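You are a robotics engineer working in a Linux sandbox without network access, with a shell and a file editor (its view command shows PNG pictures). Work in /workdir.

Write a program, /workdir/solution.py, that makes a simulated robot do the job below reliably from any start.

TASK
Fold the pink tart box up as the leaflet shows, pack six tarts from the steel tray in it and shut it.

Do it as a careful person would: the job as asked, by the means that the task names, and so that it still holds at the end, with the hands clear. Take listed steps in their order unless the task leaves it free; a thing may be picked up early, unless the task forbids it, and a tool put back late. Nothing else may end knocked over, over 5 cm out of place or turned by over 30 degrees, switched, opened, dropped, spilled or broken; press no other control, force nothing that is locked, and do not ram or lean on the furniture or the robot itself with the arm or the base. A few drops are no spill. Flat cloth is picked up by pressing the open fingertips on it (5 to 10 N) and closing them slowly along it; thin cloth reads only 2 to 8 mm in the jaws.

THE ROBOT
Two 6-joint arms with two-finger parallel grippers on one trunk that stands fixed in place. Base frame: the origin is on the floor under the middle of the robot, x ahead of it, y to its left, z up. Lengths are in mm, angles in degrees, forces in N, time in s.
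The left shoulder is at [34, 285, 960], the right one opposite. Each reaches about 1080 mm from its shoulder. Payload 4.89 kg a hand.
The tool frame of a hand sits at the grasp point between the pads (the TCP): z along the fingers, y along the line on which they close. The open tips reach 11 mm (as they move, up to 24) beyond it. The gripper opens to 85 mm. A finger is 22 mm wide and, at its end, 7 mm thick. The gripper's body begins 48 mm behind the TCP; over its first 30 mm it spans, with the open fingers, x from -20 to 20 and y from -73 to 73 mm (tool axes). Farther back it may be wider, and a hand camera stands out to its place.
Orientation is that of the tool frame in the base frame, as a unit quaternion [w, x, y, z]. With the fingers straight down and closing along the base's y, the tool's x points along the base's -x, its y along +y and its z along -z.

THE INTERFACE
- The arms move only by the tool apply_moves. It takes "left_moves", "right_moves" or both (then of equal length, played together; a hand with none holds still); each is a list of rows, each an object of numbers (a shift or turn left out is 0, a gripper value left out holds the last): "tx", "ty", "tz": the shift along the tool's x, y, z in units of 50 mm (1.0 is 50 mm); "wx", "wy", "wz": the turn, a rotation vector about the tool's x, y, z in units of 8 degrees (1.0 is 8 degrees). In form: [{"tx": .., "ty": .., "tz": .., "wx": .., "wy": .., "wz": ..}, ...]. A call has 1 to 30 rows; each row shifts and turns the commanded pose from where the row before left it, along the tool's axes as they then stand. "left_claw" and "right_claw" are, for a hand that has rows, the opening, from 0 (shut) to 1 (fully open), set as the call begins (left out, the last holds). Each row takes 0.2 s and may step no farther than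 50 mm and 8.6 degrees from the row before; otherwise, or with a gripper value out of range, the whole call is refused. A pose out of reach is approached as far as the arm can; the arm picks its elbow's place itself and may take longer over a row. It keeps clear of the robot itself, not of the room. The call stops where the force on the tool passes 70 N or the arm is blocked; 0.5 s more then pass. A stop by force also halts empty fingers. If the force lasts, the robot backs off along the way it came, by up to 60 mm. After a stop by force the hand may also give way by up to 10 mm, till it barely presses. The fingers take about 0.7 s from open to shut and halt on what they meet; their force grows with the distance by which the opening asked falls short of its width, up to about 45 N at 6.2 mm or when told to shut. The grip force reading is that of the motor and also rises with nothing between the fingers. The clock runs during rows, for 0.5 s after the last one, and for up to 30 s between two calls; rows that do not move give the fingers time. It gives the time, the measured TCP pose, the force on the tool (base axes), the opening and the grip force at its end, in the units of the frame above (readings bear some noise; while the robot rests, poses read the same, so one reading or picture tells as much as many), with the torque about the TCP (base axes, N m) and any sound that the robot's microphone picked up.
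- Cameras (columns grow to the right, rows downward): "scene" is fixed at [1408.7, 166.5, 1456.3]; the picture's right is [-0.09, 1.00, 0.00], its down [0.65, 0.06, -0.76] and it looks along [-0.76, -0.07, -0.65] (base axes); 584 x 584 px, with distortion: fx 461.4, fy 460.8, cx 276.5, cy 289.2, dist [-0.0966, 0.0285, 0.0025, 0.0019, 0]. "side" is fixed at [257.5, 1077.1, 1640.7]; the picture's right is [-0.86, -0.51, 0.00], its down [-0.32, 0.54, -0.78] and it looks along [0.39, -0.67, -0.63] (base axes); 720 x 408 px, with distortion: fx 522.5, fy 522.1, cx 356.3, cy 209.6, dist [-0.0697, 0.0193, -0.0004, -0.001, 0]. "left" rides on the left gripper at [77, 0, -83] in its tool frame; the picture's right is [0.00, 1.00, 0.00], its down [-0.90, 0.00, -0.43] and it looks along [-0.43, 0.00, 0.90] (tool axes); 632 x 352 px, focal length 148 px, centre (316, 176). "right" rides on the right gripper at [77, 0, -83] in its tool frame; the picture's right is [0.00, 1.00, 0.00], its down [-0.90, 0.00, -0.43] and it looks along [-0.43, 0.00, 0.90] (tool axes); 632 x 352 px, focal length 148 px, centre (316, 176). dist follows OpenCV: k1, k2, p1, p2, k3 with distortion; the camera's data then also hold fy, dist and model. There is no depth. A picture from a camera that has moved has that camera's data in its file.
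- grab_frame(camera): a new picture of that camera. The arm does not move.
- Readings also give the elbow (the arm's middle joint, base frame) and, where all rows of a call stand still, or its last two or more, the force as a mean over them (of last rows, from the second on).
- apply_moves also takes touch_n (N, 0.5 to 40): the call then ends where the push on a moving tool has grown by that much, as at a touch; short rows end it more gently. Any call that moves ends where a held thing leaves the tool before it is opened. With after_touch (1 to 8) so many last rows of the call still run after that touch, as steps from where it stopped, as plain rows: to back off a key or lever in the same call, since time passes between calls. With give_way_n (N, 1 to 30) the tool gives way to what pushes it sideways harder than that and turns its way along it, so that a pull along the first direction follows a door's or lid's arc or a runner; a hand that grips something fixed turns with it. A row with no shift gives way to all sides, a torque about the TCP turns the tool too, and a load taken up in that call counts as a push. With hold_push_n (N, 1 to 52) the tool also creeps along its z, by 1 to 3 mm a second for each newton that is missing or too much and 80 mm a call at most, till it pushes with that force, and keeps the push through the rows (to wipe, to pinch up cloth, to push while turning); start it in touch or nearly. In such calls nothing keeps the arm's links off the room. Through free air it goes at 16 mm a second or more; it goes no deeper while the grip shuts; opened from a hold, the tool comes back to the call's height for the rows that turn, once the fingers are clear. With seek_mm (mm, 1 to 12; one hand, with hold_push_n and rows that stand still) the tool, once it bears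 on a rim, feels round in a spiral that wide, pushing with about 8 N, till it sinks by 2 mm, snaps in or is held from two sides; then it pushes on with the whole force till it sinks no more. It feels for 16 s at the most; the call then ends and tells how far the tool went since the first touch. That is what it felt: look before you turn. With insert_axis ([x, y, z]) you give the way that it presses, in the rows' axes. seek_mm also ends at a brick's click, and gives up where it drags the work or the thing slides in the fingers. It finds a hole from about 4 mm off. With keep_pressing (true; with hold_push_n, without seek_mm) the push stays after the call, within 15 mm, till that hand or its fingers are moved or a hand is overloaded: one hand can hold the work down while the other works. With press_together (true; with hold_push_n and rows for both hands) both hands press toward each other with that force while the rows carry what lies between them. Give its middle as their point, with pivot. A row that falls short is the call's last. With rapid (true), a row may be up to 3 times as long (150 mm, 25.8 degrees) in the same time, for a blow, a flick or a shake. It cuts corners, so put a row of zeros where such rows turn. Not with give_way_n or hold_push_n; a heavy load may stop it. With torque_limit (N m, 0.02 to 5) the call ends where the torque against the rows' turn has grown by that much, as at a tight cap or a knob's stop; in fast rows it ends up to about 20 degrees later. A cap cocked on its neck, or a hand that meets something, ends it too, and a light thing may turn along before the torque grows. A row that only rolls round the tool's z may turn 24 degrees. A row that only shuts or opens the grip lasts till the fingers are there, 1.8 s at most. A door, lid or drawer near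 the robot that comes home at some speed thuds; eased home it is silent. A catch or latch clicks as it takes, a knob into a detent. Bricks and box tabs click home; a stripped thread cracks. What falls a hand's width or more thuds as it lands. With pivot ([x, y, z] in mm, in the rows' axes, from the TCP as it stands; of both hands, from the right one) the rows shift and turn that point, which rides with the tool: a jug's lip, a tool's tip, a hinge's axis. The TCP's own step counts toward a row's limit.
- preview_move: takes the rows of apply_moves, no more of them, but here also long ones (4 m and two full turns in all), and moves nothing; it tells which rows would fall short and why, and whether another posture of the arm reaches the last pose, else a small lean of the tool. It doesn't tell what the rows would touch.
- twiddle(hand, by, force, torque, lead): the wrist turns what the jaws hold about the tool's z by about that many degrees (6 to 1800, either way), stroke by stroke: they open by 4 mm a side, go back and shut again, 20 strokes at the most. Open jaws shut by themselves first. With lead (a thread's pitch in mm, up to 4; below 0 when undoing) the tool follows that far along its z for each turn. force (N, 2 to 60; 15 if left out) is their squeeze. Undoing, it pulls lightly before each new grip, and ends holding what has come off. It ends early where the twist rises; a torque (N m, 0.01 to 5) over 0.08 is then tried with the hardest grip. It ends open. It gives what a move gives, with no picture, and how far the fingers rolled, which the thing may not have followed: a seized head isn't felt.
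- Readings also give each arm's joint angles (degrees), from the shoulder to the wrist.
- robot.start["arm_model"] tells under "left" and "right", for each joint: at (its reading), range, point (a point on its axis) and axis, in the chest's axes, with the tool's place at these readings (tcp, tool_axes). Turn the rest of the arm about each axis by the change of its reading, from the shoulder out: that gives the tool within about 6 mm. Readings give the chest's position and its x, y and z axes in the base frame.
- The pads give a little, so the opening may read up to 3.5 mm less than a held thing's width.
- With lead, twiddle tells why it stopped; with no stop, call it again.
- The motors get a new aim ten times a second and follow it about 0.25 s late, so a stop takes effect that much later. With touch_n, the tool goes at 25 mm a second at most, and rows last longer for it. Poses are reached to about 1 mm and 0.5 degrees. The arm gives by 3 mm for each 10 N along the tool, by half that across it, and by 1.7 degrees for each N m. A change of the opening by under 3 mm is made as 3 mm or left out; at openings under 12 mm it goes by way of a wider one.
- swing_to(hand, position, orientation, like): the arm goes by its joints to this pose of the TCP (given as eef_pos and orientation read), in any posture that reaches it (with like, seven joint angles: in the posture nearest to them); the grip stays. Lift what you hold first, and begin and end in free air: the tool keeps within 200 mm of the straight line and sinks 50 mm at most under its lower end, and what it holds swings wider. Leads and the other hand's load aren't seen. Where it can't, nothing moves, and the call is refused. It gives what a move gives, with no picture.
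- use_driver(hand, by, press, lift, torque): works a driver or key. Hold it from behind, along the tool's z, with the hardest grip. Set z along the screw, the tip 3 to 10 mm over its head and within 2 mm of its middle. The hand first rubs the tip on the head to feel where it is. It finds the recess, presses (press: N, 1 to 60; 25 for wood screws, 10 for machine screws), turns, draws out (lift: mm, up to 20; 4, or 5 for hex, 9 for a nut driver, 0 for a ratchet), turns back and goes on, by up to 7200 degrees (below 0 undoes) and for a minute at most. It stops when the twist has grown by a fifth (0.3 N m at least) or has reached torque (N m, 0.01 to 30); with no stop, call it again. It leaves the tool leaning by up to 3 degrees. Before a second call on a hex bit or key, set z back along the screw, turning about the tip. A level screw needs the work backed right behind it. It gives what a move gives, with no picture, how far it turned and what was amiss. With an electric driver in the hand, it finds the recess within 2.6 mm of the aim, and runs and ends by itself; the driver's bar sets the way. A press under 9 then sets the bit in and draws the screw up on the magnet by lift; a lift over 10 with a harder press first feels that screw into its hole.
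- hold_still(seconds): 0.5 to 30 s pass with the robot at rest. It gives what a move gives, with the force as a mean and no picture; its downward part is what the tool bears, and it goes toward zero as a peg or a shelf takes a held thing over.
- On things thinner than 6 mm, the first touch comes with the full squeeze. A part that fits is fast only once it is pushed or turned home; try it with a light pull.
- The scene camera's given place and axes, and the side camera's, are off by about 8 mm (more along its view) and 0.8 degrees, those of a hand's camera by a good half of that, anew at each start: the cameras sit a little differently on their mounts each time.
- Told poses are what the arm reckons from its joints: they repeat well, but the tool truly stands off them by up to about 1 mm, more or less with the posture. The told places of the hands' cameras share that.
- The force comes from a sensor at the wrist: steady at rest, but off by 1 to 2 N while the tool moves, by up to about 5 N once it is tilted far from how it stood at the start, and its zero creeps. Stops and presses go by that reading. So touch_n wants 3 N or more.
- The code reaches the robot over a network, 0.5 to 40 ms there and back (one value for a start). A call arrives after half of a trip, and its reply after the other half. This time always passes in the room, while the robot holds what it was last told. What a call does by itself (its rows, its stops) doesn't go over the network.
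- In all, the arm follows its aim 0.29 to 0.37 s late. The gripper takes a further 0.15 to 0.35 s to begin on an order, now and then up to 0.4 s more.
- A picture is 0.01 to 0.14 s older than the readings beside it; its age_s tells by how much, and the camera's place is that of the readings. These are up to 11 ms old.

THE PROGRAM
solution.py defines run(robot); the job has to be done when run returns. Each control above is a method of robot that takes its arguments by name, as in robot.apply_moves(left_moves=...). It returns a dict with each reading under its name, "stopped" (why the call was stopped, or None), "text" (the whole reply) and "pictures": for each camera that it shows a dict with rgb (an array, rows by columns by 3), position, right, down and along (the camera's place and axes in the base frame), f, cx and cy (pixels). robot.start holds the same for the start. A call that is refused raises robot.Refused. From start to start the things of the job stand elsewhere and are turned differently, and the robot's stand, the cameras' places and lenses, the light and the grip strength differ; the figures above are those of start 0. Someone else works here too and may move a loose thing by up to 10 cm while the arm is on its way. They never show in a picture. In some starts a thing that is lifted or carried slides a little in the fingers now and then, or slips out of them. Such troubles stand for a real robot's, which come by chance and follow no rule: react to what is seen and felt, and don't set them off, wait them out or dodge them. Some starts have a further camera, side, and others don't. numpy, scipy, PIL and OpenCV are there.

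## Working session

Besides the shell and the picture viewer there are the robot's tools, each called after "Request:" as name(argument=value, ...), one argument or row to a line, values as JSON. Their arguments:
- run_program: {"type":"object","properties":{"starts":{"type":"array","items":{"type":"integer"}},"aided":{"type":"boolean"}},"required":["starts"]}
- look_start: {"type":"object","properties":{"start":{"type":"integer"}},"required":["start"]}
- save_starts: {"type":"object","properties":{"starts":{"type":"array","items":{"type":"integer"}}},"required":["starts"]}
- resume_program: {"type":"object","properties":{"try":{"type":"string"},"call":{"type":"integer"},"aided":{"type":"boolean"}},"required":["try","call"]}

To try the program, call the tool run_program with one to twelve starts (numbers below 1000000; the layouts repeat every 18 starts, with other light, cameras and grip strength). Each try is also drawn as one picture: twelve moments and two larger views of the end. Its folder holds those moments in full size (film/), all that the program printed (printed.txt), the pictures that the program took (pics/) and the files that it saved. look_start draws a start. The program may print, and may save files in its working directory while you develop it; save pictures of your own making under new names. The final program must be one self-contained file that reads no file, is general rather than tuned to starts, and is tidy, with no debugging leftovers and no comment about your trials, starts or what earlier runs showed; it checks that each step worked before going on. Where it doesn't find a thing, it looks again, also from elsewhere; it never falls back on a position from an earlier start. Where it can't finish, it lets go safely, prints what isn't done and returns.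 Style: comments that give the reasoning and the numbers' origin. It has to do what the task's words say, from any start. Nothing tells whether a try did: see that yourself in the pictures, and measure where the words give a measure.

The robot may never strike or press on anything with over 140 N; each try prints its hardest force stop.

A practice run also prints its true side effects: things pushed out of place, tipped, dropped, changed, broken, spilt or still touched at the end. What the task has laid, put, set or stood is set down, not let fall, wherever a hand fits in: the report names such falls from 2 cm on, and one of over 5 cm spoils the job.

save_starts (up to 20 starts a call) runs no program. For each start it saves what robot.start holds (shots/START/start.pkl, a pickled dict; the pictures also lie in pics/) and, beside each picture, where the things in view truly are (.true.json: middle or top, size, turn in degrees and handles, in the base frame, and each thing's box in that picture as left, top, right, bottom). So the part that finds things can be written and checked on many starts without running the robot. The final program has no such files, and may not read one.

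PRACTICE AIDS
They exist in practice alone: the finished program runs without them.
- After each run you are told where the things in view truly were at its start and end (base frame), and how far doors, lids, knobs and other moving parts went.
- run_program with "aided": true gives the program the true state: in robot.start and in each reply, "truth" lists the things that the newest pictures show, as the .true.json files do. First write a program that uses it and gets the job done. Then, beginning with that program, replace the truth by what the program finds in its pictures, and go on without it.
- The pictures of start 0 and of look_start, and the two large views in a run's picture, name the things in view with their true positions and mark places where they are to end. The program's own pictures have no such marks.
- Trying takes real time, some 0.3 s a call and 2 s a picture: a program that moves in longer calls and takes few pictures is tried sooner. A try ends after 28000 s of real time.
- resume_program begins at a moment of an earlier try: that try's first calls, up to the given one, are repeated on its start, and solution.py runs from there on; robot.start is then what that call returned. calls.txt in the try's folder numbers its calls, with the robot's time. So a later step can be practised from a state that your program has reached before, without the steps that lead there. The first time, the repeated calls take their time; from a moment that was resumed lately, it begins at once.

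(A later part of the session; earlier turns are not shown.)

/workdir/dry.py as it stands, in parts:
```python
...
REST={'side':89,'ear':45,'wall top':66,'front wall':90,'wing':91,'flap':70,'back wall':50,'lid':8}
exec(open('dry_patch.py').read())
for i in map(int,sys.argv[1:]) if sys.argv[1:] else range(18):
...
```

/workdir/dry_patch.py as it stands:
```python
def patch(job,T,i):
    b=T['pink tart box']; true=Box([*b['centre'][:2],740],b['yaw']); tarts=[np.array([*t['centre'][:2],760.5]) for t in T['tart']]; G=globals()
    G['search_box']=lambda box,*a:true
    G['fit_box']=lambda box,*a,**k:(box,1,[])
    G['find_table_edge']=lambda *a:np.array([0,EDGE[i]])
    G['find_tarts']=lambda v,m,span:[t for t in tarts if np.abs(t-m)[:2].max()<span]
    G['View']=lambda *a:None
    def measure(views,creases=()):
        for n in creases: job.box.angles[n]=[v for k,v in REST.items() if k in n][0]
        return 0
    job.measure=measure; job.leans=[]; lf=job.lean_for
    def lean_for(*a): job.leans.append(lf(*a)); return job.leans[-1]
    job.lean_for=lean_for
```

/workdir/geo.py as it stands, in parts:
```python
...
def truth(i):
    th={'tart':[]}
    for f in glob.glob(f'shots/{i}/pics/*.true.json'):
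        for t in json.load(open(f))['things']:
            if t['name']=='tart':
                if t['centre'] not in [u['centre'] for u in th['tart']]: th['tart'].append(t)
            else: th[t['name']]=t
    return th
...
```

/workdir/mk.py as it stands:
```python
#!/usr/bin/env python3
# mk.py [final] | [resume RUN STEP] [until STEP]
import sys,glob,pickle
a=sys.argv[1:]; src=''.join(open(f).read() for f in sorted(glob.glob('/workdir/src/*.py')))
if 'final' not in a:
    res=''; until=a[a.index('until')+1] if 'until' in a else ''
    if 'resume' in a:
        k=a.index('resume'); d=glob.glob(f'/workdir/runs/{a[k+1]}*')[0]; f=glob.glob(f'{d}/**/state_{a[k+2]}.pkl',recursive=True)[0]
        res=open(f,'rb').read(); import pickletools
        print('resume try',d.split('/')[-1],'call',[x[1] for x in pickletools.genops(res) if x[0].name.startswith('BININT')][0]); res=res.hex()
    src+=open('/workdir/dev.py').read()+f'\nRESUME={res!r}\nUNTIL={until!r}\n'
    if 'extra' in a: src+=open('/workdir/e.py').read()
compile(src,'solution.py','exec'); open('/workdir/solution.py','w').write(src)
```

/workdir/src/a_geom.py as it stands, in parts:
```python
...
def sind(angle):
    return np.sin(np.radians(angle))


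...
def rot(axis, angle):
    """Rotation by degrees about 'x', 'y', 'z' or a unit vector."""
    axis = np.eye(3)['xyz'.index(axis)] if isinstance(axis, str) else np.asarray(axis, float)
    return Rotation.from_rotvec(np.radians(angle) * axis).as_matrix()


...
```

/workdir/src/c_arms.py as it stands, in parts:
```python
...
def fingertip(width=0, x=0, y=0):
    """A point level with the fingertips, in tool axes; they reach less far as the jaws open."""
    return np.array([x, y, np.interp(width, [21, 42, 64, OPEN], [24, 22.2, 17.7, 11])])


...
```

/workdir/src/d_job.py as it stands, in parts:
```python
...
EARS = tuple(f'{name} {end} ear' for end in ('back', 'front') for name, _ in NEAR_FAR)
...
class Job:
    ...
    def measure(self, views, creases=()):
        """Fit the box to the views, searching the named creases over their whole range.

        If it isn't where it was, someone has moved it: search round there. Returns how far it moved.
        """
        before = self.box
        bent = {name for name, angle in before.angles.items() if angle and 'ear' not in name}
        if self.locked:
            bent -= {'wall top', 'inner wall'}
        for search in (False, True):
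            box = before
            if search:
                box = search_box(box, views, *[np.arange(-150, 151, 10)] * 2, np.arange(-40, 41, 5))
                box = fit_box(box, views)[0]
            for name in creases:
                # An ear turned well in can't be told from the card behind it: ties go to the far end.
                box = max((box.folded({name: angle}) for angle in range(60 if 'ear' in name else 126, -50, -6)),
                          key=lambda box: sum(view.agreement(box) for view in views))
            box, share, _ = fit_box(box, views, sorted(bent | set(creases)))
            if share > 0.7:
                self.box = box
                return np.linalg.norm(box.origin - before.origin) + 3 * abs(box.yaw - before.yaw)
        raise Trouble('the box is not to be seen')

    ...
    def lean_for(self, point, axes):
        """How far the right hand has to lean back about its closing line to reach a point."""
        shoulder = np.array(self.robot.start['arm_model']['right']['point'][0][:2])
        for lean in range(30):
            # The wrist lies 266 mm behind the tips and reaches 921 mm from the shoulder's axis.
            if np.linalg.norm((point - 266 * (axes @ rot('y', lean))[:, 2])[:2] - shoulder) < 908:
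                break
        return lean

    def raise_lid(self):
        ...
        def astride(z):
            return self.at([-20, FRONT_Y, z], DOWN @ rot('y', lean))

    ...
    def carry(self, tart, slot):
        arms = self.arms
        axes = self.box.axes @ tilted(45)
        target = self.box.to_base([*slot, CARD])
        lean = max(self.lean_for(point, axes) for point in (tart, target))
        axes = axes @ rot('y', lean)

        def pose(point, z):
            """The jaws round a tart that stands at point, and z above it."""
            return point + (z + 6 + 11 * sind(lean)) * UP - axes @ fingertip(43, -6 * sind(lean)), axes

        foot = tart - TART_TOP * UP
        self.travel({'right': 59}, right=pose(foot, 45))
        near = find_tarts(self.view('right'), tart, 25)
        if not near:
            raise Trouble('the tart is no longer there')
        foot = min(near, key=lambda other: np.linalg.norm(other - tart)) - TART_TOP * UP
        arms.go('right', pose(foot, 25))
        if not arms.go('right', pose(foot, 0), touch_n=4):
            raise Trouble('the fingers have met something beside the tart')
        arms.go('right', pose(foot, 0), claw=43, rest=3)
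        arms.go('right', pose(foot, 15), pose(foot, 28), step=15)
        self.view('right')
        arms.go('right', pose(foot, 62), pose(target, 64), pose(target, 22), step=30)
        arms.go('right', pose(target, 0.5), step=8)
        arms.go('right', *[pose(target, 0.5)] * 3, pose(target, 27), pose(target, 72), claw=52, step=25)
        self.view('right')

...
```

```bash
cd /workdir; cat dv.py mo.py tl.sh kin.py; cat steps.py
```

```text
import json,glob,time,pickle,sys,os
for f in sorted(glob.glob('/workdir/src/[ab]*.py')): exec(compile(open(f).read(),f,'exec'))
np.set_printoptions(precision=2,suppress=True,linewidth=200)
def pic(f):
    d=json.load(open(f[:-4]+'.json')); d['rgb']=cv2.imread(f)[...,::-1].copy(); return d
def view(f,mount=None):
    h='left' if 'left' in f.split('/')[-1] else 'right'; v=View(h,pic(f),np.zeros(6) if mount is None else mount[h]); v.file=f; return v
def draw(v,box,edges=None,s=2):
    im=cv2.resize(np.clip(v.rgb[...,::-1],0,255).astype(np.uint8),None,fx=s,fy=s,interpolation=cv2.INTER_CUBIC)
    P=lambda p:tuple(np.round(((p+.5)*s-.5)*16).astype(int))
    if box is not None:
      for c in box.faces():
        u=v.project(c[len(c)//2:])
        for a,b in zip(u,np.roll(u,-1,0)):
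            if a[0]>-900 and b[0]>-900: cv2.line(im,P(a),P(b),(255,80,0),1,cv2.LINE_AA,4)
    if edges is not None:
        for t in edges.targets: cv2.circle(im,P(t),20,(0,200,0),-1,cv2.LINE_AA,4)
    return im
def sheet(ims,n,f='/workdir/v/a.png'):
    ims=ims+[ims[0]*0]*(-len(ims)%n); cv2.imwrite(f,np.vstack([np.hstack(ims[k:k+n]) for k in range(0,len(ims),n)]))
import cv2,sys,glob,numpy as np
fs=[f for a in sys.argv[3:] for f in sorted(glob.glob(a))]; n=int(sys.argv[1]); s=float(sys.argv[2])
ims=[]
for f in fs:
    im=cv2.imread(f); im=cv2.resize(im,(int(632*s),int(352*s)),interpolation=cv2.INTER_AREA if s<1 else cv2.INTER_CUBIC); cv2.putText(im,f.split('/')[-1][:-4],(5,16),0,.5,(0,255,0),1); ims.append(im)
ims+=[ims[0]*0]*(-len(ims)%n)
cv2.imwrite('v/a.png',np.vstack([np.hstack(ims[k:k+n]) for k in range(0,len(ims),n)]))
cd /workdir; d=$(ls -d runs/* | tail -1); cut -c1-${1:-200} $d/printed.txt
import numpy as np, pickle
from scipy.spatial.transform import Rotation as Rot
S=pickle.load(open('/workdir/shots/9/start.pkl','rb')); M=S['arm_model']
Z=np.array([0,0,1.])
def ik(h,p,R):
    """returns slack (mm), points, joint angles (approx)"""
    sg=1 if h=='left' else -1
    base=np.array([60,420.*sg,960]); P5=p-242.2*R[:,2]; d=P5-base
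    rr=np.hypot(*d[:2]); a=np.arctan2(d[1],d[0])+sg*np.arcsin(133.3/rr)
    e=np.array([np.cos(a),np.sin(a),0]); n=np.array([-e[1],e[0],0])
    a5=np.cross(R[:,2],n); a5/=np.linalg.norm(a5)   # outward for a tool that points down
    P4=P5-100*a5; W=P4+sg*133.3*n
    v=W-base; D=np.linalg.norm(v); slack=817-D
    Dc=min(D,816.9); al=np.arccos((425**2+Dc**2-392**2)/(2*425*Dc)); el=np.arctan2(v[2],v@e)
    E=base+425*(np.cos(el+al)*e+np.sin(el+al)*Z)
    q2=90-np.degrees(el+al); f=(W-E)/np.linalg.norm(W-E); fe=np.degrees(np.arctan2(f[2],f@e)); q3=np.degrees(el+al)-fe
    q4=90+np.degrees(np.arctan2(a5[2],a5@e))-fe
    q5=np.degrees(np.arccos(-sg*n@R[:,2]))
    x0=-a5; q6=np.degrees(np.arctan2(np.cross(x0,R[:,0])@R[:,2],x0@R[:,0]))
    return slack,dict(base=base,E=E,W=W,P4=P4,P5=P5,n=n*sg,a5=a5),np.array([-sg*np.degrees(a),q2,q3,q4,q5,q6])
def spheres(h,p,R,w=0):
    s,K,q=ik(h,p,R); out=[]
    def cap(a,b,r,tag):
        for t in np.linspace(0,1,max(2,int(np.linalg.norm(b-a)/(r*.5))+1)): out.append((*(a+(b-a)*t),r,tag))
    T=lambda *v:p+R@np.array(v,float)
    for sy in(-1,1):
        for x in (-4,4): cap(T(x,sy*(w/2+3.5),19),T(x,sy*(w/2+5),-14),7,0)
        cap(T(0,sy*(w/2+12),-20),T(0,sy*52,-62),15,1)
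    cap(T(0,0,-66),T(0,0,-66.1),24,1); cap(T(0,0,-100),T(0,0,-150),39,2); cap(T(0,0,-150),T(0,0,-262),42,3)
    cap(T(45,0,-105),T(75,0,-98),20,2); cap(T(75,-12,-98),T(75,12,-98),20,2); cap(T(-35,0,-100),T(-35,0,-110),20,2)
    cap(K['P5'],K['P4']-K['a5']*18,42,4); cap(K['P4'],K['W']+K['n']*12,44,4); cap(K['W'],K['E'],48,5)
    return np.array(out)
def gap(a,b):
    d=np.linalg.norm(a[:,None,:3]-b[None,:,:3],axis=2)-a[:,None,3]-b[None,:,3]; i,j=np.unravel_index(d.argmin(),d.shape)
    return d.min(),int(a[i,4]),int(b[j,4])
if __name__=='__main__':
    for h in('left','right'):
        p=np.array(S[h+'_eef_pos']); q=S[h+'_orientation']; R=Rot.from_quat([*q[1:],q[0]]).as_matrix()
        s,K,qq=ik(h,p,R); print(s,K,qq.round(1),S[h+'_joint angles'])
def hand_R(yaw=0,lean=0,pull=0):
    return rot('y',-pull)@rot('x',lean)@rot('z',yaw)@DOWN
def cur(r,h,off):
    p,Rw=r.aim[h]; return r.B[1].T@(p+Rw@np.array(off,float)-r.B[0])
def low_corner(R):
    pts=[np.array([a,b,24.]) for a in (-11,11) for b in (-7,7)]
    z=np.array([(R@p)[2] for p in pts]); return np.mean([p for p,q in zip(pts,z) if q<z.min()+.1],0)
def pin_pose(r,xy,R,z): return r.at([*xy,z],R,low_corner(R))
def pin(r,h,xy,R,n=40):
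    r.go(h,pin_pose(r,xy,R,6),claw=0)
    r.push(h,[0,0,-1],n,wait=3,keep_pressing=True); r.log('pin',h)
def unpin(r,h,up=45): r.leave(h,[0,0,up],step=15)
def drag(r,h,d,yaw=0,at=(0,0),R=None):
    R=hand_R(0) if R is None else R
    off=(0,0,11)
    r.go(h,[r.at([*at,60],R,off),r.at([*at,6],R,off)],claw=1)
    r.push(h,[0,0,-1],10,wait=2)
    r.push(h,[0,0,-1],10,r.at([at[0]+d[0],at[1]+d[1],6],rot('z',yaw)@R,off),step=6,turn=2); r.log('drag',h)
    r.leave(h,[0,0,50]); r.truebox()
class Flap:
    def __init__(s,hinge,heading,L,leads=False):
        s.o=np.array([*hinge,0.]); s.Q=rot('z',heading); s.L=L; s.sg=-1 if leads else 1
        s.R0=rot('z',180 if leads else 0)@DOWN; s.w=30
        s.A=np.array([-11*s.sg,22*s.sg,reach(30)]); s.M=s.A*[1,0,1]
    def at(s,r,p,R=np.eye(3),off=None):
        return r.at(s.o+s.Q@np.array(p,float),s.Q@R@s.R0,s.M if off is None else off)
    def cur(s,r,h,off): return s.Q.T@(cur(r,h,off)-s.o)
    def over(s,r,z=90): return s.at(r,[-s.L-5,22,z],rot('z',-3),s.A)
def lift(r,h,f,N=14,gap=5):
    R=rot('z',-3); e=f.Q[:,0]; L=f.L
    r.go(h,f.at(r,[-L-gap,22,4],R,f.A),claw=30/85)
    r.shift(h,[0,0,-6],step=2,touch_n=3)
    r.shift(h,e*(gap-1)+[0,0,-.5],step=6)
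    r.push(h,e,N,wait=1,keep_pressing=True); r.log('push',h)
    a0=f.cur(r,h,f.A); W=44
    path=[f.at(r,a0+[0,0,W*sind(a)+.15*a],rot('x',a)@R,f.A) for a in (1,2,3.5,5,7)]
    a1=a0+[0,0,W*sind(7)+1.05]
    path+=[f.at(r,a1-[max(0,W*sind(y)),0,0],rot('x',7)@rot('z',y),f.A) for y in (-1,1,3)]
    p0,Rw=path[-1]
    path+=[(p0+r.B[1]@f.Q@np.array([L*(cosd(7)-cosd(a)),0,L*(sind(a)-sind(7))]),Rw) for a in (9,12,15,18,22,26,30,34,38)]
    r.push(h,e,N,path); r.log('lifted',h); r.sync(h)
    p,Rw=r.aim[h]; r.aim[h]=(p-r.B[1]@e*(r.force(h)@e)/3,Rw)
def on_face(r,f,a,s): return f.at(r,[-s*cosd(a)-sind(a),0,1+s*sind(a)-cosd(a)])
def fold_side(r,h,f,peak=168):
    r.go(h,[f.at(r,[-33,0,32]),f.at(r,[-20,0,38])]+[on_face(r,f,a,44) for a in (90,110,130,145,157)]+[f.at(r,[43,0,8]),f.at(r,[43,0,1])],step=14,wait=1); r.log('peak',h)
    r.go(h,[on_face(r,f,a,43) for a in (160,140,115,90)]+[f.at(r,[-10,0,55]),f.at(r,[-10,0,100])],step=22); r.sync(h); r.log('free',h)
def fold_ear(r,h,sx,sy,R):
    z=16
    P=lambda x,y,z=z: r.at([sx*x,sy*y,z],R)
    r.go(h,[P(152,88,95),P(152,88),P(140,102),P(124,114),P(108,117)],claw=0,step=25); r.log('ear0',h)
    r.go(h,[P(105,117)]*3+[P(100,100),P(96,84),P(86,60),P(84,46)],claw=44/85,step=9); r.log('ear2',h)
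    r.go(h,[P(91,44)]*2,claw=26/85)
    r.go(h,[P(97,44)]*3,claw=13/85); r.log('ear3',h)
    r.go(h,[P(97,44,40),P(97,44,100)],step=25); r.sync(h); r.log('ear4',h)
def fold_flat(r,h,f,z=16,d=34):
    r.go(h,[f.at(r,[-22,0,22]),f.at(r,[0,0,22]),f.at(r,[20,0,20]),f.at(r,[d,0,z])],step=10,wait=2); r.log('peak',h)
    r.go(h,[f.at(r,[15,0,26]),f.at(r,[-10,0,36]),f.at(r,[-30,0,50]),f.at(r,[-35,0,100])],step=20); r.sync(h); r.log('free',h)
def lift_long(r,h,f,N=11):
    R=rot('z',-3); e=f.Q[:,0]; L=f.L
    r.go(h,f.at(r,[-L-5,22,4],R,f.A),claw=30/85)
    r.shift(h,[0,0,-6],step=2,touch_n=3)
    r.shift(h,e*4+[0,0,-.5],step=4)
    r.push(h,e,N,wait=1,keep_pressing=True); r.log('push',h)
    a0=f.cur(r,h,f.A); W=44
    path=[f.at(r,a0+[0,0,W*sind(a)+.15*a],rot('x',a)@R,f.A) for a in (1,2,3.5,5,7,9,11)]
    a1=a0+[0,0,W*sind(11)+1.65]
    path+=[f.at(r,a1-[max(0,W*sind(y)),0,0],rot('x',11)@rot('z',y),f.A) for y in (-1,1,3)]
    p0,Rw=path[-1]
    path+=[(p0+r.B[1]@f.Q@np.array([L*(cosd(5)-cosd(a)),0,L*(sind(a)-sind(5))]),Rw) for a in (7,9,11,13)]
    r.push(h,e,N,path); r.log('lifted',h); r.sync(h)
    p,Rw=r.aim[h]; r.aim[h]=(p-r.B[1]@e*(r.force(h)@e)/3,Rw)
def pre_crease(r,h):
    f=Flap((0,-128.2),90,58)
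    lift(r,h,f)
    r.go(h,[f.at(r,[d,0,z]) for d,z in ((-30,32),(-12,36),(0,38),(14,35),(24,28),(28,24))],step=10,wait=1); r.log('peak',h)
    r.go(h,[f.at(r,[15,0,34]),f.at(r,[-10,0,42]),f.at(r,[-30,0,50]),f.at(r,[-35,0,80])],step=20); r.sync(h); r.log('free',h)
def front_wall(r,h):
    f=Flap((0,-75.6),90,54)
    r.go(h,f.at(r,[-85,22,70],rot('z',-3),f.A))
    lift(r,h,f,gap=28)
    r.go(h,[f.at(r,p) for p in ([-35,0,33],[-20,0,38],[-3,0,40])],step=12); r.log('up',h)
    r.go(h,[f.at(r,[-10,0,42]),f.at(r,[-45,0,45]),f.at(r,[-55,0,100])],step=15); r.sync(h); r.log('free',h)
def roll_in(r,h):
    def O(y,z,lean,w): return r.at([0,y,z],hand_R(0,lean),(0,-w/2,reach(w)))
    r.go(h,[O(-150,90,30,0),O(-150,50,62,0),O(-125,26,62,0)],claw=0); r.log('ri0',h)
    r.go(h,[O(-108,28,62,0),O(-95,37,62,0),O(-84,42,62,0)],step=8); r.log('ri1',h)
    W=44
    r.go(h,[O(-88,36,62,22)]*2,claw=22/85); r.log('ri2',h)
    r.go(h,[O(-81,42,62,W)]*3,claw=W/85); r.log('ri3',h)
    for y,z,l in ((-78,43,50),(-78,43,35),(-78,43,20),(-78,42,8),(-78,39,0)):
        ok=r.go(h,O(y,z,l,W),step=10,touch_n=12); r.log(f'ri{l}',h)
        if not ok: r.snap('side',h); return
    ok=r.go(h,[O(-78,37,0,32),O(-78,27,0,32)],claw=32/85,step=5,touch_n=12); r.log('ri32',h)
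    if not ok: r.snap('side',h); return
    r.go(h,[O(-78,22,0,20)]*3,claw=20/85,step=5); r.log('ri20',h)
    C=lambda z:r.at([0,-72.8,z],hand_R(0))
    r.go(h,[C(18)]*4,claw=12/85,step=5); r.log('ri12',h)
    r.go(h,[C(18)]*5,claw=0,step=5); r.log('ri0',h)
    r.snap('side',h)
    r.go(h,[C(18)]*4+[C(110)],claw=40/85,step=20); r.sync(h); r.log('out',h)
def fold_over(r,h,f,s=37,z=1):
    r.go(h,[f.at(r,[-28,0,28]),f.at(r,[-17,0,33])]+[on_face(r,f,a,s) for a in (90,110,130,145,160)]+[f.at(r,[s,0,7]),f.at(r,[s,0,z])],step=12,wait=2); r.log('peak',h)
    r.go(h,[on_face(r,f,a,s) for a in (160,140,115,90)]+[f.at(r,[-10,0,50]),f.at(r,[-10,0,100])],step=22); r.sync(h); r.log('free',h)
def lid_pt(t1,t2,s,n):
    ph=t1+t2
    return np.array([75.6+52.4*cosd(t1)+s*cosd(ph)-n*sind(ph),1+52.4*sind(t1)+s*sind(ph)+n*cosd(ph)])
def raise_lid(r):
    C=lambda z:r.at([55,-72.8,z],hand_R(0))
    W=lambda t1,t2=0,n=20:r.at([-97,*lid_pt(t1,t2,66,n)],hand_R(90,-40+t1+t2))
    r.move(right=C(90),left=r.at([-97,250,100],hand_R(90,-40)),left_claw=24/85,right_claw=26/85)
    r.move(right=[C(55),C(25)],left=[r.at([-97,222,54],hand_R(90,-40)),W(0)],step=12)
    r.move(right=[C(25)]*4,left=[W(0)]*4,left_claw=0,right_claw=0); r.log('grip','left','right')
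    for t in (30,60,80,90):
        r.go('left',[W(a) for a in range(t-20 if t<90 else 85,t+1,5) ],step=15); r.log(f'up{t}','left','right')
    r.now=r.robot.hold_still(seconds=10)
    r.go('left',[W(a) for a in range(85,54,-5)],step=15); r.log('back','left','right')
    r.go('left',[W(55)]*3+[W(55,0,40),W(55,0,90)],claw=24/85,step=15); r.log('free','left','right')
    r.go('right',[C(25)]*3+[C(100)],claw=26/85)
    r.go('left',[r.at([-150,250,260],hand_R(90,0)),r.at([-100,330,260],hand_R(0,0))]); r.snap('side'); r.log('free')
def pack(r):
    h='right'
    r.go(h,r.at([0,-250,150],hand_R(0)),claw=62/85); r.snap(h)
    tarts=[np.array(t['centre']) for t in r.last if t['name']=='tart']
    for c,(x,y) in zip(tarts,[(56,29),(0,29),(-56,29),(56,-26),(0,-26),(-56,-26)]):
        R=hand_R(45 if x*y<=0 else -45); off=(0,0,22)
        T=lambda z:(np.array([c[0],c[1],z+22.]),r.B[1]@R)
        S=lambda z:r.at([x,y,z],R,off)
        r.go(h,[T(815)],claw=62/85); r.go(h,[T(770),T(750)],step=20)
        r.go(h,[T(750)]*4,claw=43/85); r.log('got',h); print(r.now['right_gripper_force'])
        r.go(h,[T(770),T(812),S(72),S(30)],step=30); r.go(h,S(8.5),step=8); r.log('down',h)
        r.go(h,[S(8.5)]*3+[S(35),S(80)],claw=52/85,step=25); r.log('up',h); r.truebox()
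    r.snap(h); print([(r.B[1].T@(np.array(t['centre'])-r.B[0])).round() for t in r.last if t['name']=='tart'])
def shut(r):
    h='left'; R=hand_R(0,-45); off=(0,-7,24)
    def K(ph,n=-1,s=118):
        t1=np.interp(ph,[0,60,110,150,180],[0,60,82,86,90]); return r.at([0,*lid_pt(t1,ph-t1,s,n)],R,off)
    r.go(h,[r.at([0,330,200],R,off),r.at([0,290,90],R,off),K(22)],claw=0); r.log('behind',h)
    for a in (40,60,80,100,120,135,150,160,170,176):
        ok=r.go(h,K(a),step=12,touch_n=10); r.log(f'k{a}',h)
        if not ok: break
    r.snap('side')
    r.push(h,[0,0,-1],15,wait=5); r.log('press',h); r.snap('side')
    r.leave(h,[0,0,60]); r.log('off',h); r.snap('side'); r.now=r.robot.hold_still(seconds=10); r.snap('side','left'); r.log('later',h)
def fold_to(r,h,f,peak,s=36):
    A=[a for a in (90,105,120,135) if a<peak]+[peak]
    r.go(h,[f.at(r,[-28,0,28]),f.at(r,[-17,0,33])]+[on_face(r,f,a,s) for a in A],step=12,wait=2); r.log('peak',h)
    r.go(h,[on_face(r,f,a,s) for a in A[::-1]]+[f.at(r,[-15,0,45]),f.at(r,[-25,0,100])],step=22); r.sync(h); r.log('free',h)
def raise_lid(r,top=70):
    C=lambda z:r.at([55,-72.8,z],hand_R(0))
    W=lambda t1,t2=0,n=20:r.at([-97,*lid_pt(t1,t2,66,n)],hand_R(90,-40+t1+t2))
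    r.move(right=C(90),left=r.at([-97,250,100],hand_R(90,-40)),left_claw=24/85,right_claw=26/85)
    r.move(right=[C(55),C(25)],left=[r.at([-97,222,54],hand_R(90,-40)),W(0)],step=12)
    r.move(right=[C(25)]*4,left=[W(0)]*4,left_claw=0,right_claw=0); r.log('grip','left','right')
    r.go('left',[W(a) for a in range(5,top+1,5) ],step=15); r.log(f'up','left','right')
    r.now=r.robot.hold_still(seconds=5)
    r.go('left',[W(a) for a in range(top-5,39,-5)],step=15); r.log('back','left','right')
    r.go('left',[W(40)]*3+[W(40,0,40),W(40,0,90)],claw=24/85,step=15); r.log('free','left','right')
    r.move(right=[C(25)]*3+[C(100)],right_claw=26/85,left=[r.at([-130,250,230],hand_R(60,0)),r.at([-100,330,230],hand_R(0,0))]); r.snap('side'); r.log('free')
def shut(r,s1=70):
    h='left'; R=hand_R(0,-45); off=(0,-7,24); Rr=hand_R(0,40)
    def K(ph,s=118,n=-1):
        t1=np.interp(ph,[0,60,100,150,180],[0,60,88,89,90]); return r.at([0,*lid_pt(t1,ph-t1,s,n)],R,off)
    T=lambda y,z:r.at([0,y,z],Rr,(0,7,24))
    r.move(left=[r.at([0,330,200],R,off),r.at([0,300,80],R,off),K(16)],right=[T(-110,90),T(-90,35),T(-78,35)],left_claw=0,right_claw=0); r.log('behind',h,'right')
    r.go(h,[K(a) for a in range(25,101,10)],step=15); r.log('k100',h,'right')
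    r.go(h,[K(a,s) for a,s in ((105,118),(115,110),(125,98),(135,86),(145,76),(155,s1))],step=10); r.log('k155',h,'right'); r.snap('side'); r.log('')
    r.go('right',[T(-100,45),T(-100,84),T(-80,86)],step=15); r.log('at',h,'right')
    for p in ((-72,83),(-65,79),(-59,77)):
        r.go('right',T(*p),step=4); r.log('tuck',h,'right')
    r.snap('side','right'); r.log('')
    r.move(left=K(161,s1),right=T(-61,66),step=4); r.log('k161',h,'right')
    r.move(left=K(166,s1),right=T(-63,66),step=4); r.log('k166',h,'right')
    r.go('right',[T(-85,70),T(-120,100)],step=10); r.log('away',h,'right'); r.snap('side','right'); r.log('')
    r.go(h,K(178,s1),step=3,touch_n=25); r.log('k178',h)
    r.push(h,[0,0,-1],12,wait=3); r.log('press',h); r.snap('side')
    r.leave(h,[0,0,110],step=10); r.snap('side');r.log('off',h); r.now=r.robot.hold_still(seconds=20); r.snap('side','left'); r.log('later',h)
```

```bash
cd /workdir; python3 - <<'E'
import re
p='src/d_job.py'; s=open(p).read()
s=s.replace("if angle and 'ear' not in name}","if angle and name not in EARS}").replace("60 if 'ear' in name else 126","60 if name in EARS else 126")
open(p,'w').write(s)
p='dry_patch.py'; s=open(p).read()
s=s.replace("if k in n][0]","if n.endswith(k)][0]")
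open(p,'w').write(s)
E
python3 dry.py 2>&1 | cut -c1-170
```

```text
0  [607. 180.] [648.  70.] 421 s 210 46 [0, 0, 0, 0, 0, 0, 0, 0, 0, 0, 0, 0, 0] 
    gap 7 crease_wall_top:848
1  [654. 130.] [695.  60.] 418 s 209 46 [0, 0, 0, 0, 0, 0, 0, 0, 0, 0, 0, 0, 0] 
    gap 7 crease_wall_top:848
2  [604. 130.] [645.  60.] 423 s 209 46 [0, 0, 0, 0, 0, 0, 0, 0, 0, 0, 0, 0, 0] 
    gap 7 crease_wall_top:848
3  [651. 130.] [692.  60.] 421 s 209 46 [0, 0, 0, 0, 0, 0, 0, 0, 0, 0, 0, 0, 0] 
    gap 7 crease_wall_top:848
4  [701. 290.] [742. 190.] 421 s 210 46 [0, 0, 29, 0, 29, 0, 29, 0, 0, 0, 0, 0, 0] 
    r reach -35 calibrate:703<get_ready:715 
    gap 7 crease_wall_top:848 
    r reach -16 pin_and_look:617<roll_front_wall:858 
    r reach -28 pin_and_look:615<crease_lid:901 
    r reach -18 travel:554<raise_lid:923 
    r reach -204 carry:951<pack:972
5  [604. 130.] [645.  60.] 418 s 209 46 [0, 0, 0, 0, 0, 0, 0, 0, 0, 0, 0, 0, 0] 
    gap 7 crease_wall_top:848
6  [646. 130.] [687.  60.] 424 s 210 46 [0, 0, 0, 0, 0, 0, 0, 0, 0, 0, 0, 0, 0] 
    gap 7 crease_wall_top:848
7  [649. 130.] [690.  60.] 422 s 209 46 [0, 0, 0, 0, 0, 0, 0, 0, 0, 0, 0, 0, 0] 
    gap 7 crease_wall_top:848
8  [602. 130.] [643.  60.] 424 s 210 46 [0, 0, 0, 0, 0, 0, 0, 0, 0, 0, 0, 0, 0] 
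    gap 7 crease_wall_top:848
9  [652. 130.] [693.  60.] 421 s 210 46 [0, 0, 0, 0, 0, 0, 0, 0, 0, 0, 0, 0, 0] 
    gap 7 crease_wall_top:848
10  [649. 130.] [690.  60.] 419 s 209 46 [0, 0, 0, 0, 0, 0, 0, 0, 0, 0, 0, 0, 0] 
    gap 7 crease_wall_top:848
11  [558. 130.] [599.  60.] 427 s 210 46 [0, 0, 0, 0, 0, 0, 0, 0, 0, 0, 0, 0, 0] 
    gap 7 crease_wall_top:848
12  [649. 130.] [690.  60.] 419 s 210 46 [0, 0, 0, 0, 0, 0, 0, 0, 0, 0, 0, 0, 0] 
    gap 7 crease_wall_top:848
13  [554. 130.] [595.  60.] 422 s 210 46 [0, 0, 0, 0, 0, 0, 0, 0, 0, 0, 0, 0, 0] 
    gap 7 crease_wall_top:848
14  [701. 130.] [742.  60.] 426 s 209 46 [0, 29, 0, 0, 0, 0, 0, 0, 0, 0, 0, 0, 0] 
    gap 7 crease_wall_top:848 
    r reach -122 carry:951<pack:972
15  [698. 180.] [739.  80.] 418 s 209 46 [0, 29, 29, 29, 0, 29, 0, 0, 0, 0, 0, 0, 0] 
    gap 7 crease_wall_top:848 
    r reach -190 carry:951<pack:972 
    leaflet -15 carry:957<pack:972
16  [654. 130.] [695.  60.] 427 s 210 46 [0, 0, 0, 0, 0, 0, 0, 0, 0, 0, 0, 0, 0] 
    gap 7 crease_wall_top:848
17  [601. 210.] [642. 110.] 418 s 209 46 [0, 0, 0, 0, 0, 0, 0, 0, 0, 0, 0, 0, 0] 
    gap 7 crease_wall_top:848
```

```bash
cd /workdir; cat geo.py; python3 - <<'E'
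import geo, numpy as np
EDGE={0:539,1:586,2:536,3:583,4:633,5:536,6:578,7:581,8:534,9:584,10:581,11:490,12:581,13:486,14:633,15:630,16:586,17:533}
for i in range(18):
    T=geo.truth(i); b=T['pink tart box']; t=np.array([x['centre'][:2] for x in T['tart']]); tr=[v for k,v in T.items() if 'tray' in k][0]
    print(i,EDGE[i],np.round(b['centre'][:2]),round(b['yaw']),'tray',np.round(tr['centre'][:2]),round(tr['yaw']),len(t),'x',t[:,0].min().round(),t[:,0].max().round(),'y',t[:,1].min().round(),t[:,1].max().round())
print(T.keys())
E
```

```text
import numpy as np, cv2, pickle, json, glob
def project(cam,P):
    P=np.asarray(P,float); d=P-np.asarray(cam['position'])
    z=d@np.asarray(cam['along']); x=d@np.asarray(cam['right'])/z; y=d@np.asarray(cam['down'])/z
    if 'dist' in cam:
        k1,k2,p1,p2,k3=cam['dist']; r2=x*x+y*y; g=1+k1*r2+k2*r2*r2+k3*r2**3
        x,y=x*g+2*p1*x*y+p2*(r2+2*x*x), y*g+p1*(r2+2*y*y)+2*p2*x*y
    return np.stack([cam['cx']+cam['f']*x, cam['cy']+cam.get('fy',cam['f'])*y],-1)
def ortho(cam,o,ex,ey,xs,ys):
    X,Y=np.meshgrid(xs,ys); P=np.asarray(o)+X[...,None]*np.asarray(ex)+Y[...,None]*np.asarray(ey)
    uv=project(cam,P).astype(np.float32)
    return cv2.remap(cam['rgb'],uv[...,0],uv[...,1],cv2.INTER_CUBIC)
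def truth(i):
    th={'tart':[]}
    for f in glob.glob(f'shots/{i}/pics/*.true.json'):
        for t in json.load(open(f))['things']:
            if t['name']=='tart':
                if t['centre'] not in [u['centre'] for u in th['tart']]: th['tart'].append(t)
            else: th[t['name']]=t
    return th
def start(i): return pickle.load(open(f'shots/{i}/start.pkl','rb'))
def ray(cam,uv):
    uv=np.asarray(uv,float).reshape(-1,1,2)
    K=np.array([[cam['f'],0,cam['cx']],[0,cam.get('fy',cam['f']),cam['cy']],[0,0,1]])
    xy=cv2.undistortPoints(uv,K,np.asarray(cam.get('dist',np.zeros(5)),float)).reshape(-1,2)
    return xy[:,:1]*np.asarray(cam['right'])+xy[:,1:]*np.asarray(cam['down'])+np.asarray(cam['along'])
def onplane(cam,uv,z):
    d=ray(cam,uv); p=np.asarray(cam['position']); return p+d*((z-p[2])/d[:,2:])Traceback (most recent call last):
  File "<stdin>", line 4, in <module>
IndexError: list index out of range
```

```bash
cd /workdir; python3 - <<'E'
import geo, numpy as np
EDGE={0:539,1:586,2:536,3:583,4:633,5:536,6:578,7:581,8:534,9:584,10:581,11:490,12:581,13:486,14:633,15:630,16:586,17:533}
for i in range(18):
    T=geo.truth(i); b=T['pink tart box']; t=np.array([x['centre'][:2] for x in T['tart']])
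    print(i,EDGE[i],np.round(b['centre'][:2]),round(b['yaw']),len(t),t.round().astype(int).tolist())
print(T.keys())
E
python3 mo.py 3 0.8 'shots/4/pics/*right.png' 'shots/4/pics/*left.png' 'shots/4/pics/*scene.png' 'shots/15/pics/*right.png' 'shots/15/pics/*left.png' 'shots/15/pics/*scene.png'
```

```text
0 539 [727. 247.] -20 6 [[800, -111], [770, -266], [692, -251], [706, -174], [785, -188], [721, -96]]
1 586 [757. 132.] 3 6 [[691, -231], [803, -237], [861, -183], [749, -178], [745, -290], [807, -124]]
2 536 [714. 112.] 18 6 [[783, -249], [622, -323], [701, -326], [780, -329], [704, -246], [625, -243]]
3 583 [785.  90.] 6 6 [[715, -335], [779, -290], [797, -179], [668, -270], [733, -224], [843, -244]]
4 633 [811. 294.] -21 6 [[790, -61], [793, -139], [710, -64], [713, -143], [707, 15], [787, 18]]
5 536 [710.  94.] -4 6 [[726, -172], [807, -250], [649, -254], [804, -170], [647, -174], [728, -252]]
6 578 [777.  85.] 22 6 [[756, -310], [812, -212], [735, -233], [833, -289], [888, -191], [909, -269]]
7 581 [774.  88.] 8 6 [[767, -261], [844, -282], [941, -225], [864, -204], [788, -184], [920, -302]]
8 534 [727.  31.] 17 6 [[595, -290], [670, -316], [621, -215], [771, -265], [745, -341], [696, -240]]
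9 584 [780. 136.] -10 6 [[772, -214], [750, -138], [673, -160], [795, -290], [696, -236], [718, -312]]
10 581 [770. 184.] 7 6 [[870, -203], [797, -174], [693, -219], [840, -278], [767, -248], [723, -145]]
11 490 [670. 113.] 32 6 [[764, -316], [625, -241], [656, -349], [725, -387], [694, -279], [586, -312]]
12 581 [774. 215.] 15 6 [[707, -159], [856, -107], [808, -208], [882, -183], [781, -133], [733, -234]]
13 486 [659. 216.] -12 6 [[784, -193], [631, -155], [688, -252], [765, -270], [708, -174], [612, -233]]
14 633 [812.  78.] -6 6 [[945, -288], [866, -207], [946, -209], [944, -367], [864, -365], [865, -286]]
15 630 [820. 205.] 19 6 [[989, -107], [979, -186], [822, -166], [833, -87], [901, -176], [911, -97]]
16 586 [777.  62.] -6 6 [[795, -395], [843, -293], [740, -247], [768, -321], [815, -219], [870, -367]]
17 533 [735. 244.] 11 6 [[723, -173], [769, -109], [658, -126], [611, -189], [676, -237], [705, -62]]
dict_keys(['tart', 'pink tart box', 'pink tart box inside', 'pink tart box left side', 'pink tart box left front ear', 'steel tray', 'pink tart box left back ear', 'pink tart box front wall', 'pink tart box wall top', 'pink tart box inner wall', 'pink tart box back wall'])
```

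View /workdir/v/a.png

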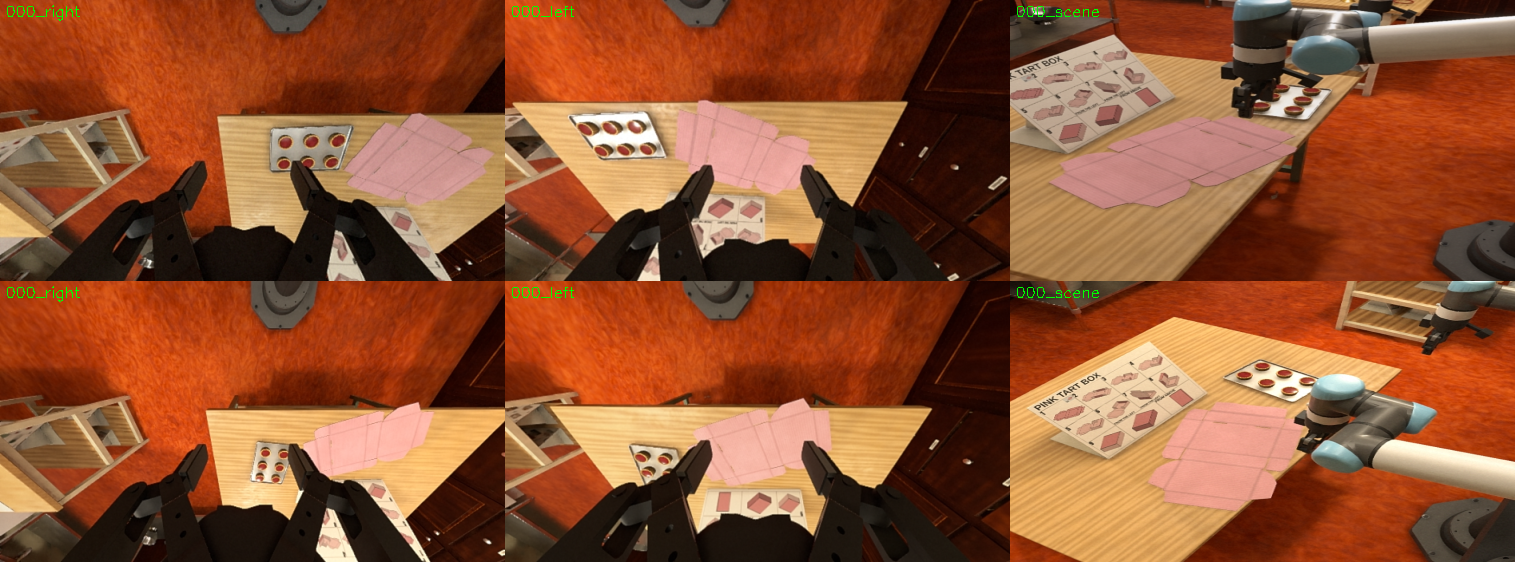

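```bash
cd /workdir; python3 - <<'E'
p='src/d_job.py'; s=open(p).read()
s=s.replace("(axes @ rot('y', lean))[:, 2]","(axes @ rot('y', -lean))[:, 2]").replace("DOWN @ rot('y', lean))","DOWN @ rot('y', -lean))").replace("axes = axes @ rot('y', lean)","axes = axes @ rot('y', -lean)").replace("axes @ fingertip(43, -6 * sind(lean)), axes","axes @ fingertip(43), axes")
open(p,'w').write(s)
E
python3 dry.py 4 14 15 2>&1 | cut -c1-170; python3 mk.py
```

```text
4  [701. 290.] [742. 190.] 420 s 210 46 [0, 0, 16, 0, 7, 0, 9, 0, 0, 0, 0, 0, 0] 
    r reach -35 calibrate:703<get_ready:715 
    gap 7 crease_wall_top:848 
    r reach -16 pin_and_look:617<roll_front_wall:858 
    r reach -28 pin_and_look:615<crease_lid:901 
    r reach -18 travel:554<raise_lid:923
14  [701. 130.] [742.  60.] 426 s 209 46 [0, 1, 0, 0, 0, 0, 0, 0, 0, 0, 0, 0, 0] 
    gap 7 crease_wall_top:848
15  [698. 180.] [739.  80.] 418 s 209 46 [0, 18, 1, 11, 0, 1, 0, 0, 0, 0, 0, 0, 0] 
    gap 7 crease_wall_top:848
```

Request:
run_program(
  starts=[5],
  aided=true,
)

```text
start 5: the program ran to its end; ended at 21 s after 9 calls; force stops 0; side effects: none; picture: runs/042_start5/film.png
truly, at the start (base frame, mm): pink tart box middle [710.0, 94.0, 741.0], turned -4.0 degrees; tart middle [726.0, -172.0, 754.0], turned -43.0 degrees; pink tart box inside top [710.0, 96.0, 742.0], turned -4.0 degrees; tart middle [807.0, -250.0, 754.0], turned 26.0 degrees; tart middle [649.0, -254.0, 754.0], turned -66.0 degrees; tart middle [804.0, -170.0, 754.0], turned 3.0 degrees; tart middle [647.0, -174.0, 754.0], turned -89.0 degrees; tart middle [728.0, -252.0, 754.0], turned -20.0 degrees; pink tart box left back ear middle [590.0, 204.0, 741.0], turned to 0.0 degrees (shut 90.0, open 0.0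); pink tart box left side middle [583.0, 103.0, 741.0], turned to 0.0 degrees (shut 90.0, open 0.0); pink tart box back wall middle [717.0, 196.0, 741.0], turned to -0.0 degrees (shut 90.0, open 0.0); pink tart box left lid wing middle [607.0, 305.0, 741.0], turned to 0.0 degrees (shut 90.0, open 0.0); pink tart box lid middle [724.0, 293.0, 741.0], turned to 0.0 degrees (shut 90.0, open 0.0); pink tart box left front ear middle [576.0, 1.0, 741.0], turned to -0.0 degrees (shut 90.0, open 0.0); pink tart box front wall middle [703.0, -8.0, 741.0], turned to -0.0 degrees (shut 90.0, open 0.0); pink tart box lid flap middle [730.0, 386.0, 741.0], turned to 0.0 degrees (shut 90.0, open 0.0)
truly, at the end (base frame, mm): pink tart box middle [601.0, 130.0, 741.0], turned 0.0 degrees; tart middle [726.0, -172.0, 754.0], turned -43.0 degrees; pink tart box inside top [601.0, 131.0, 743.0], turned 0.0 degrees; tart middle [807.0, -250.0, 754.0], turned 26.0 degrees; tart middle [649.0, -254.0, 754.0], turned -66.0 degrees; tart middle [804.0, -170.0, 754.0], turned 3.0 degrees; tart middle [647.0, -174.0, 754.0], turned -89.0 degrees; tart middle [728.0, -252.0, 754.0], turned -20.0 degrees; pink tart box back wall middle [602.0, 232.0, 741.0], turned to -0.0 degrees (shut 90.0, open 0.0); pink tart box inner wall middle [600.0, -30.0, 741.0], turned to 0.0 degrees (shut 90.0, open 0.0); pink tart box right back ear middle [729.0, 230.0, 741.0], turned to 0.0 degrees (shut 90.0, open 0.0); pink tart box right side middle [729.0, 129.0, 741.0], turned to 0.0 degrees (shut 90.0, open 0.0); pink tart box wall top middle [600.0, -1.0, 741.0], turned to 0.1 degrees (shut 90.0, open 0.0); pink tart box lid middle [603.0, 329.0, 741.0], turned to 0.0 degrees (shut 90.0, open 0.0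); pink tart box front wall middle [601.0, 28.0, 741.0], turned to 0.0 degrees (shut 90.0, open 0.0); steel tray middle [727.0, -212.0, 746.0], turned -89.0 degrees
truly, parts that move: pink tart box left back ear turns from 90 (shut) to 0 (open) degrees: 0 at the start, 0 to 0 on the way, -0 at the end; pink tart box left side turns from 90 (shut) to 0 (open) degrees: 0 at the start, 0 to 0 on the way, 0 at the end; pink tart box back wall turns from 90 (shut) to 0 (open) degrees: -0 at the start, -0.1 to -0 on the way, -0 at the end; pink tart box left lid wing turns from 90 (shut) to 0 (open) degrees: 0 at the start, 0 to 0.1 on the way, 0.1 at the end; pink tart box lid turns from 90 (shut) to 0 (open) degrees: 0 at the start, 0 to 0 on the way, 0 at the end; pink tart box left front ear turns from 90 (shut) to 0 (open) degrees: -0 at the start, -0 to 0.1 on the way, 0.1 at the end; pink tart box front wall turns from 90 (shut) to 0 (open) degrees: -0 at the start, -0 to -0 on the way, 0 at the end; pink tart box lid flap turns from 90 (shut) to 0 (open) degrees: 0 at the start, 0 to 0 on the way, 0 at the end
== find_things #0 t=0.0 [750. 100. 740.] 0.0
== get_ready #2 t=3.6 [714.4  94.  728.9] -3.8
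  see#9 21.4 q0.21 0.4s err[  1.5   0.8 -11.1] -0.2
TROUBLE the box is not to be seen ['get_ready:714', 'bring_to_edge:661', 'measure:1052', 'measure:586']
end 0 {'iw': 0, 'wt': 0, 'fw': 0, 'nfe': 0, 'nbe': 0, 'ffe': 0, 'ns': 0, 'lid': 0, 'flap': 0, 'bw': 0, 'nw': 0, 'fbe': 0, 'fs': 0}
```

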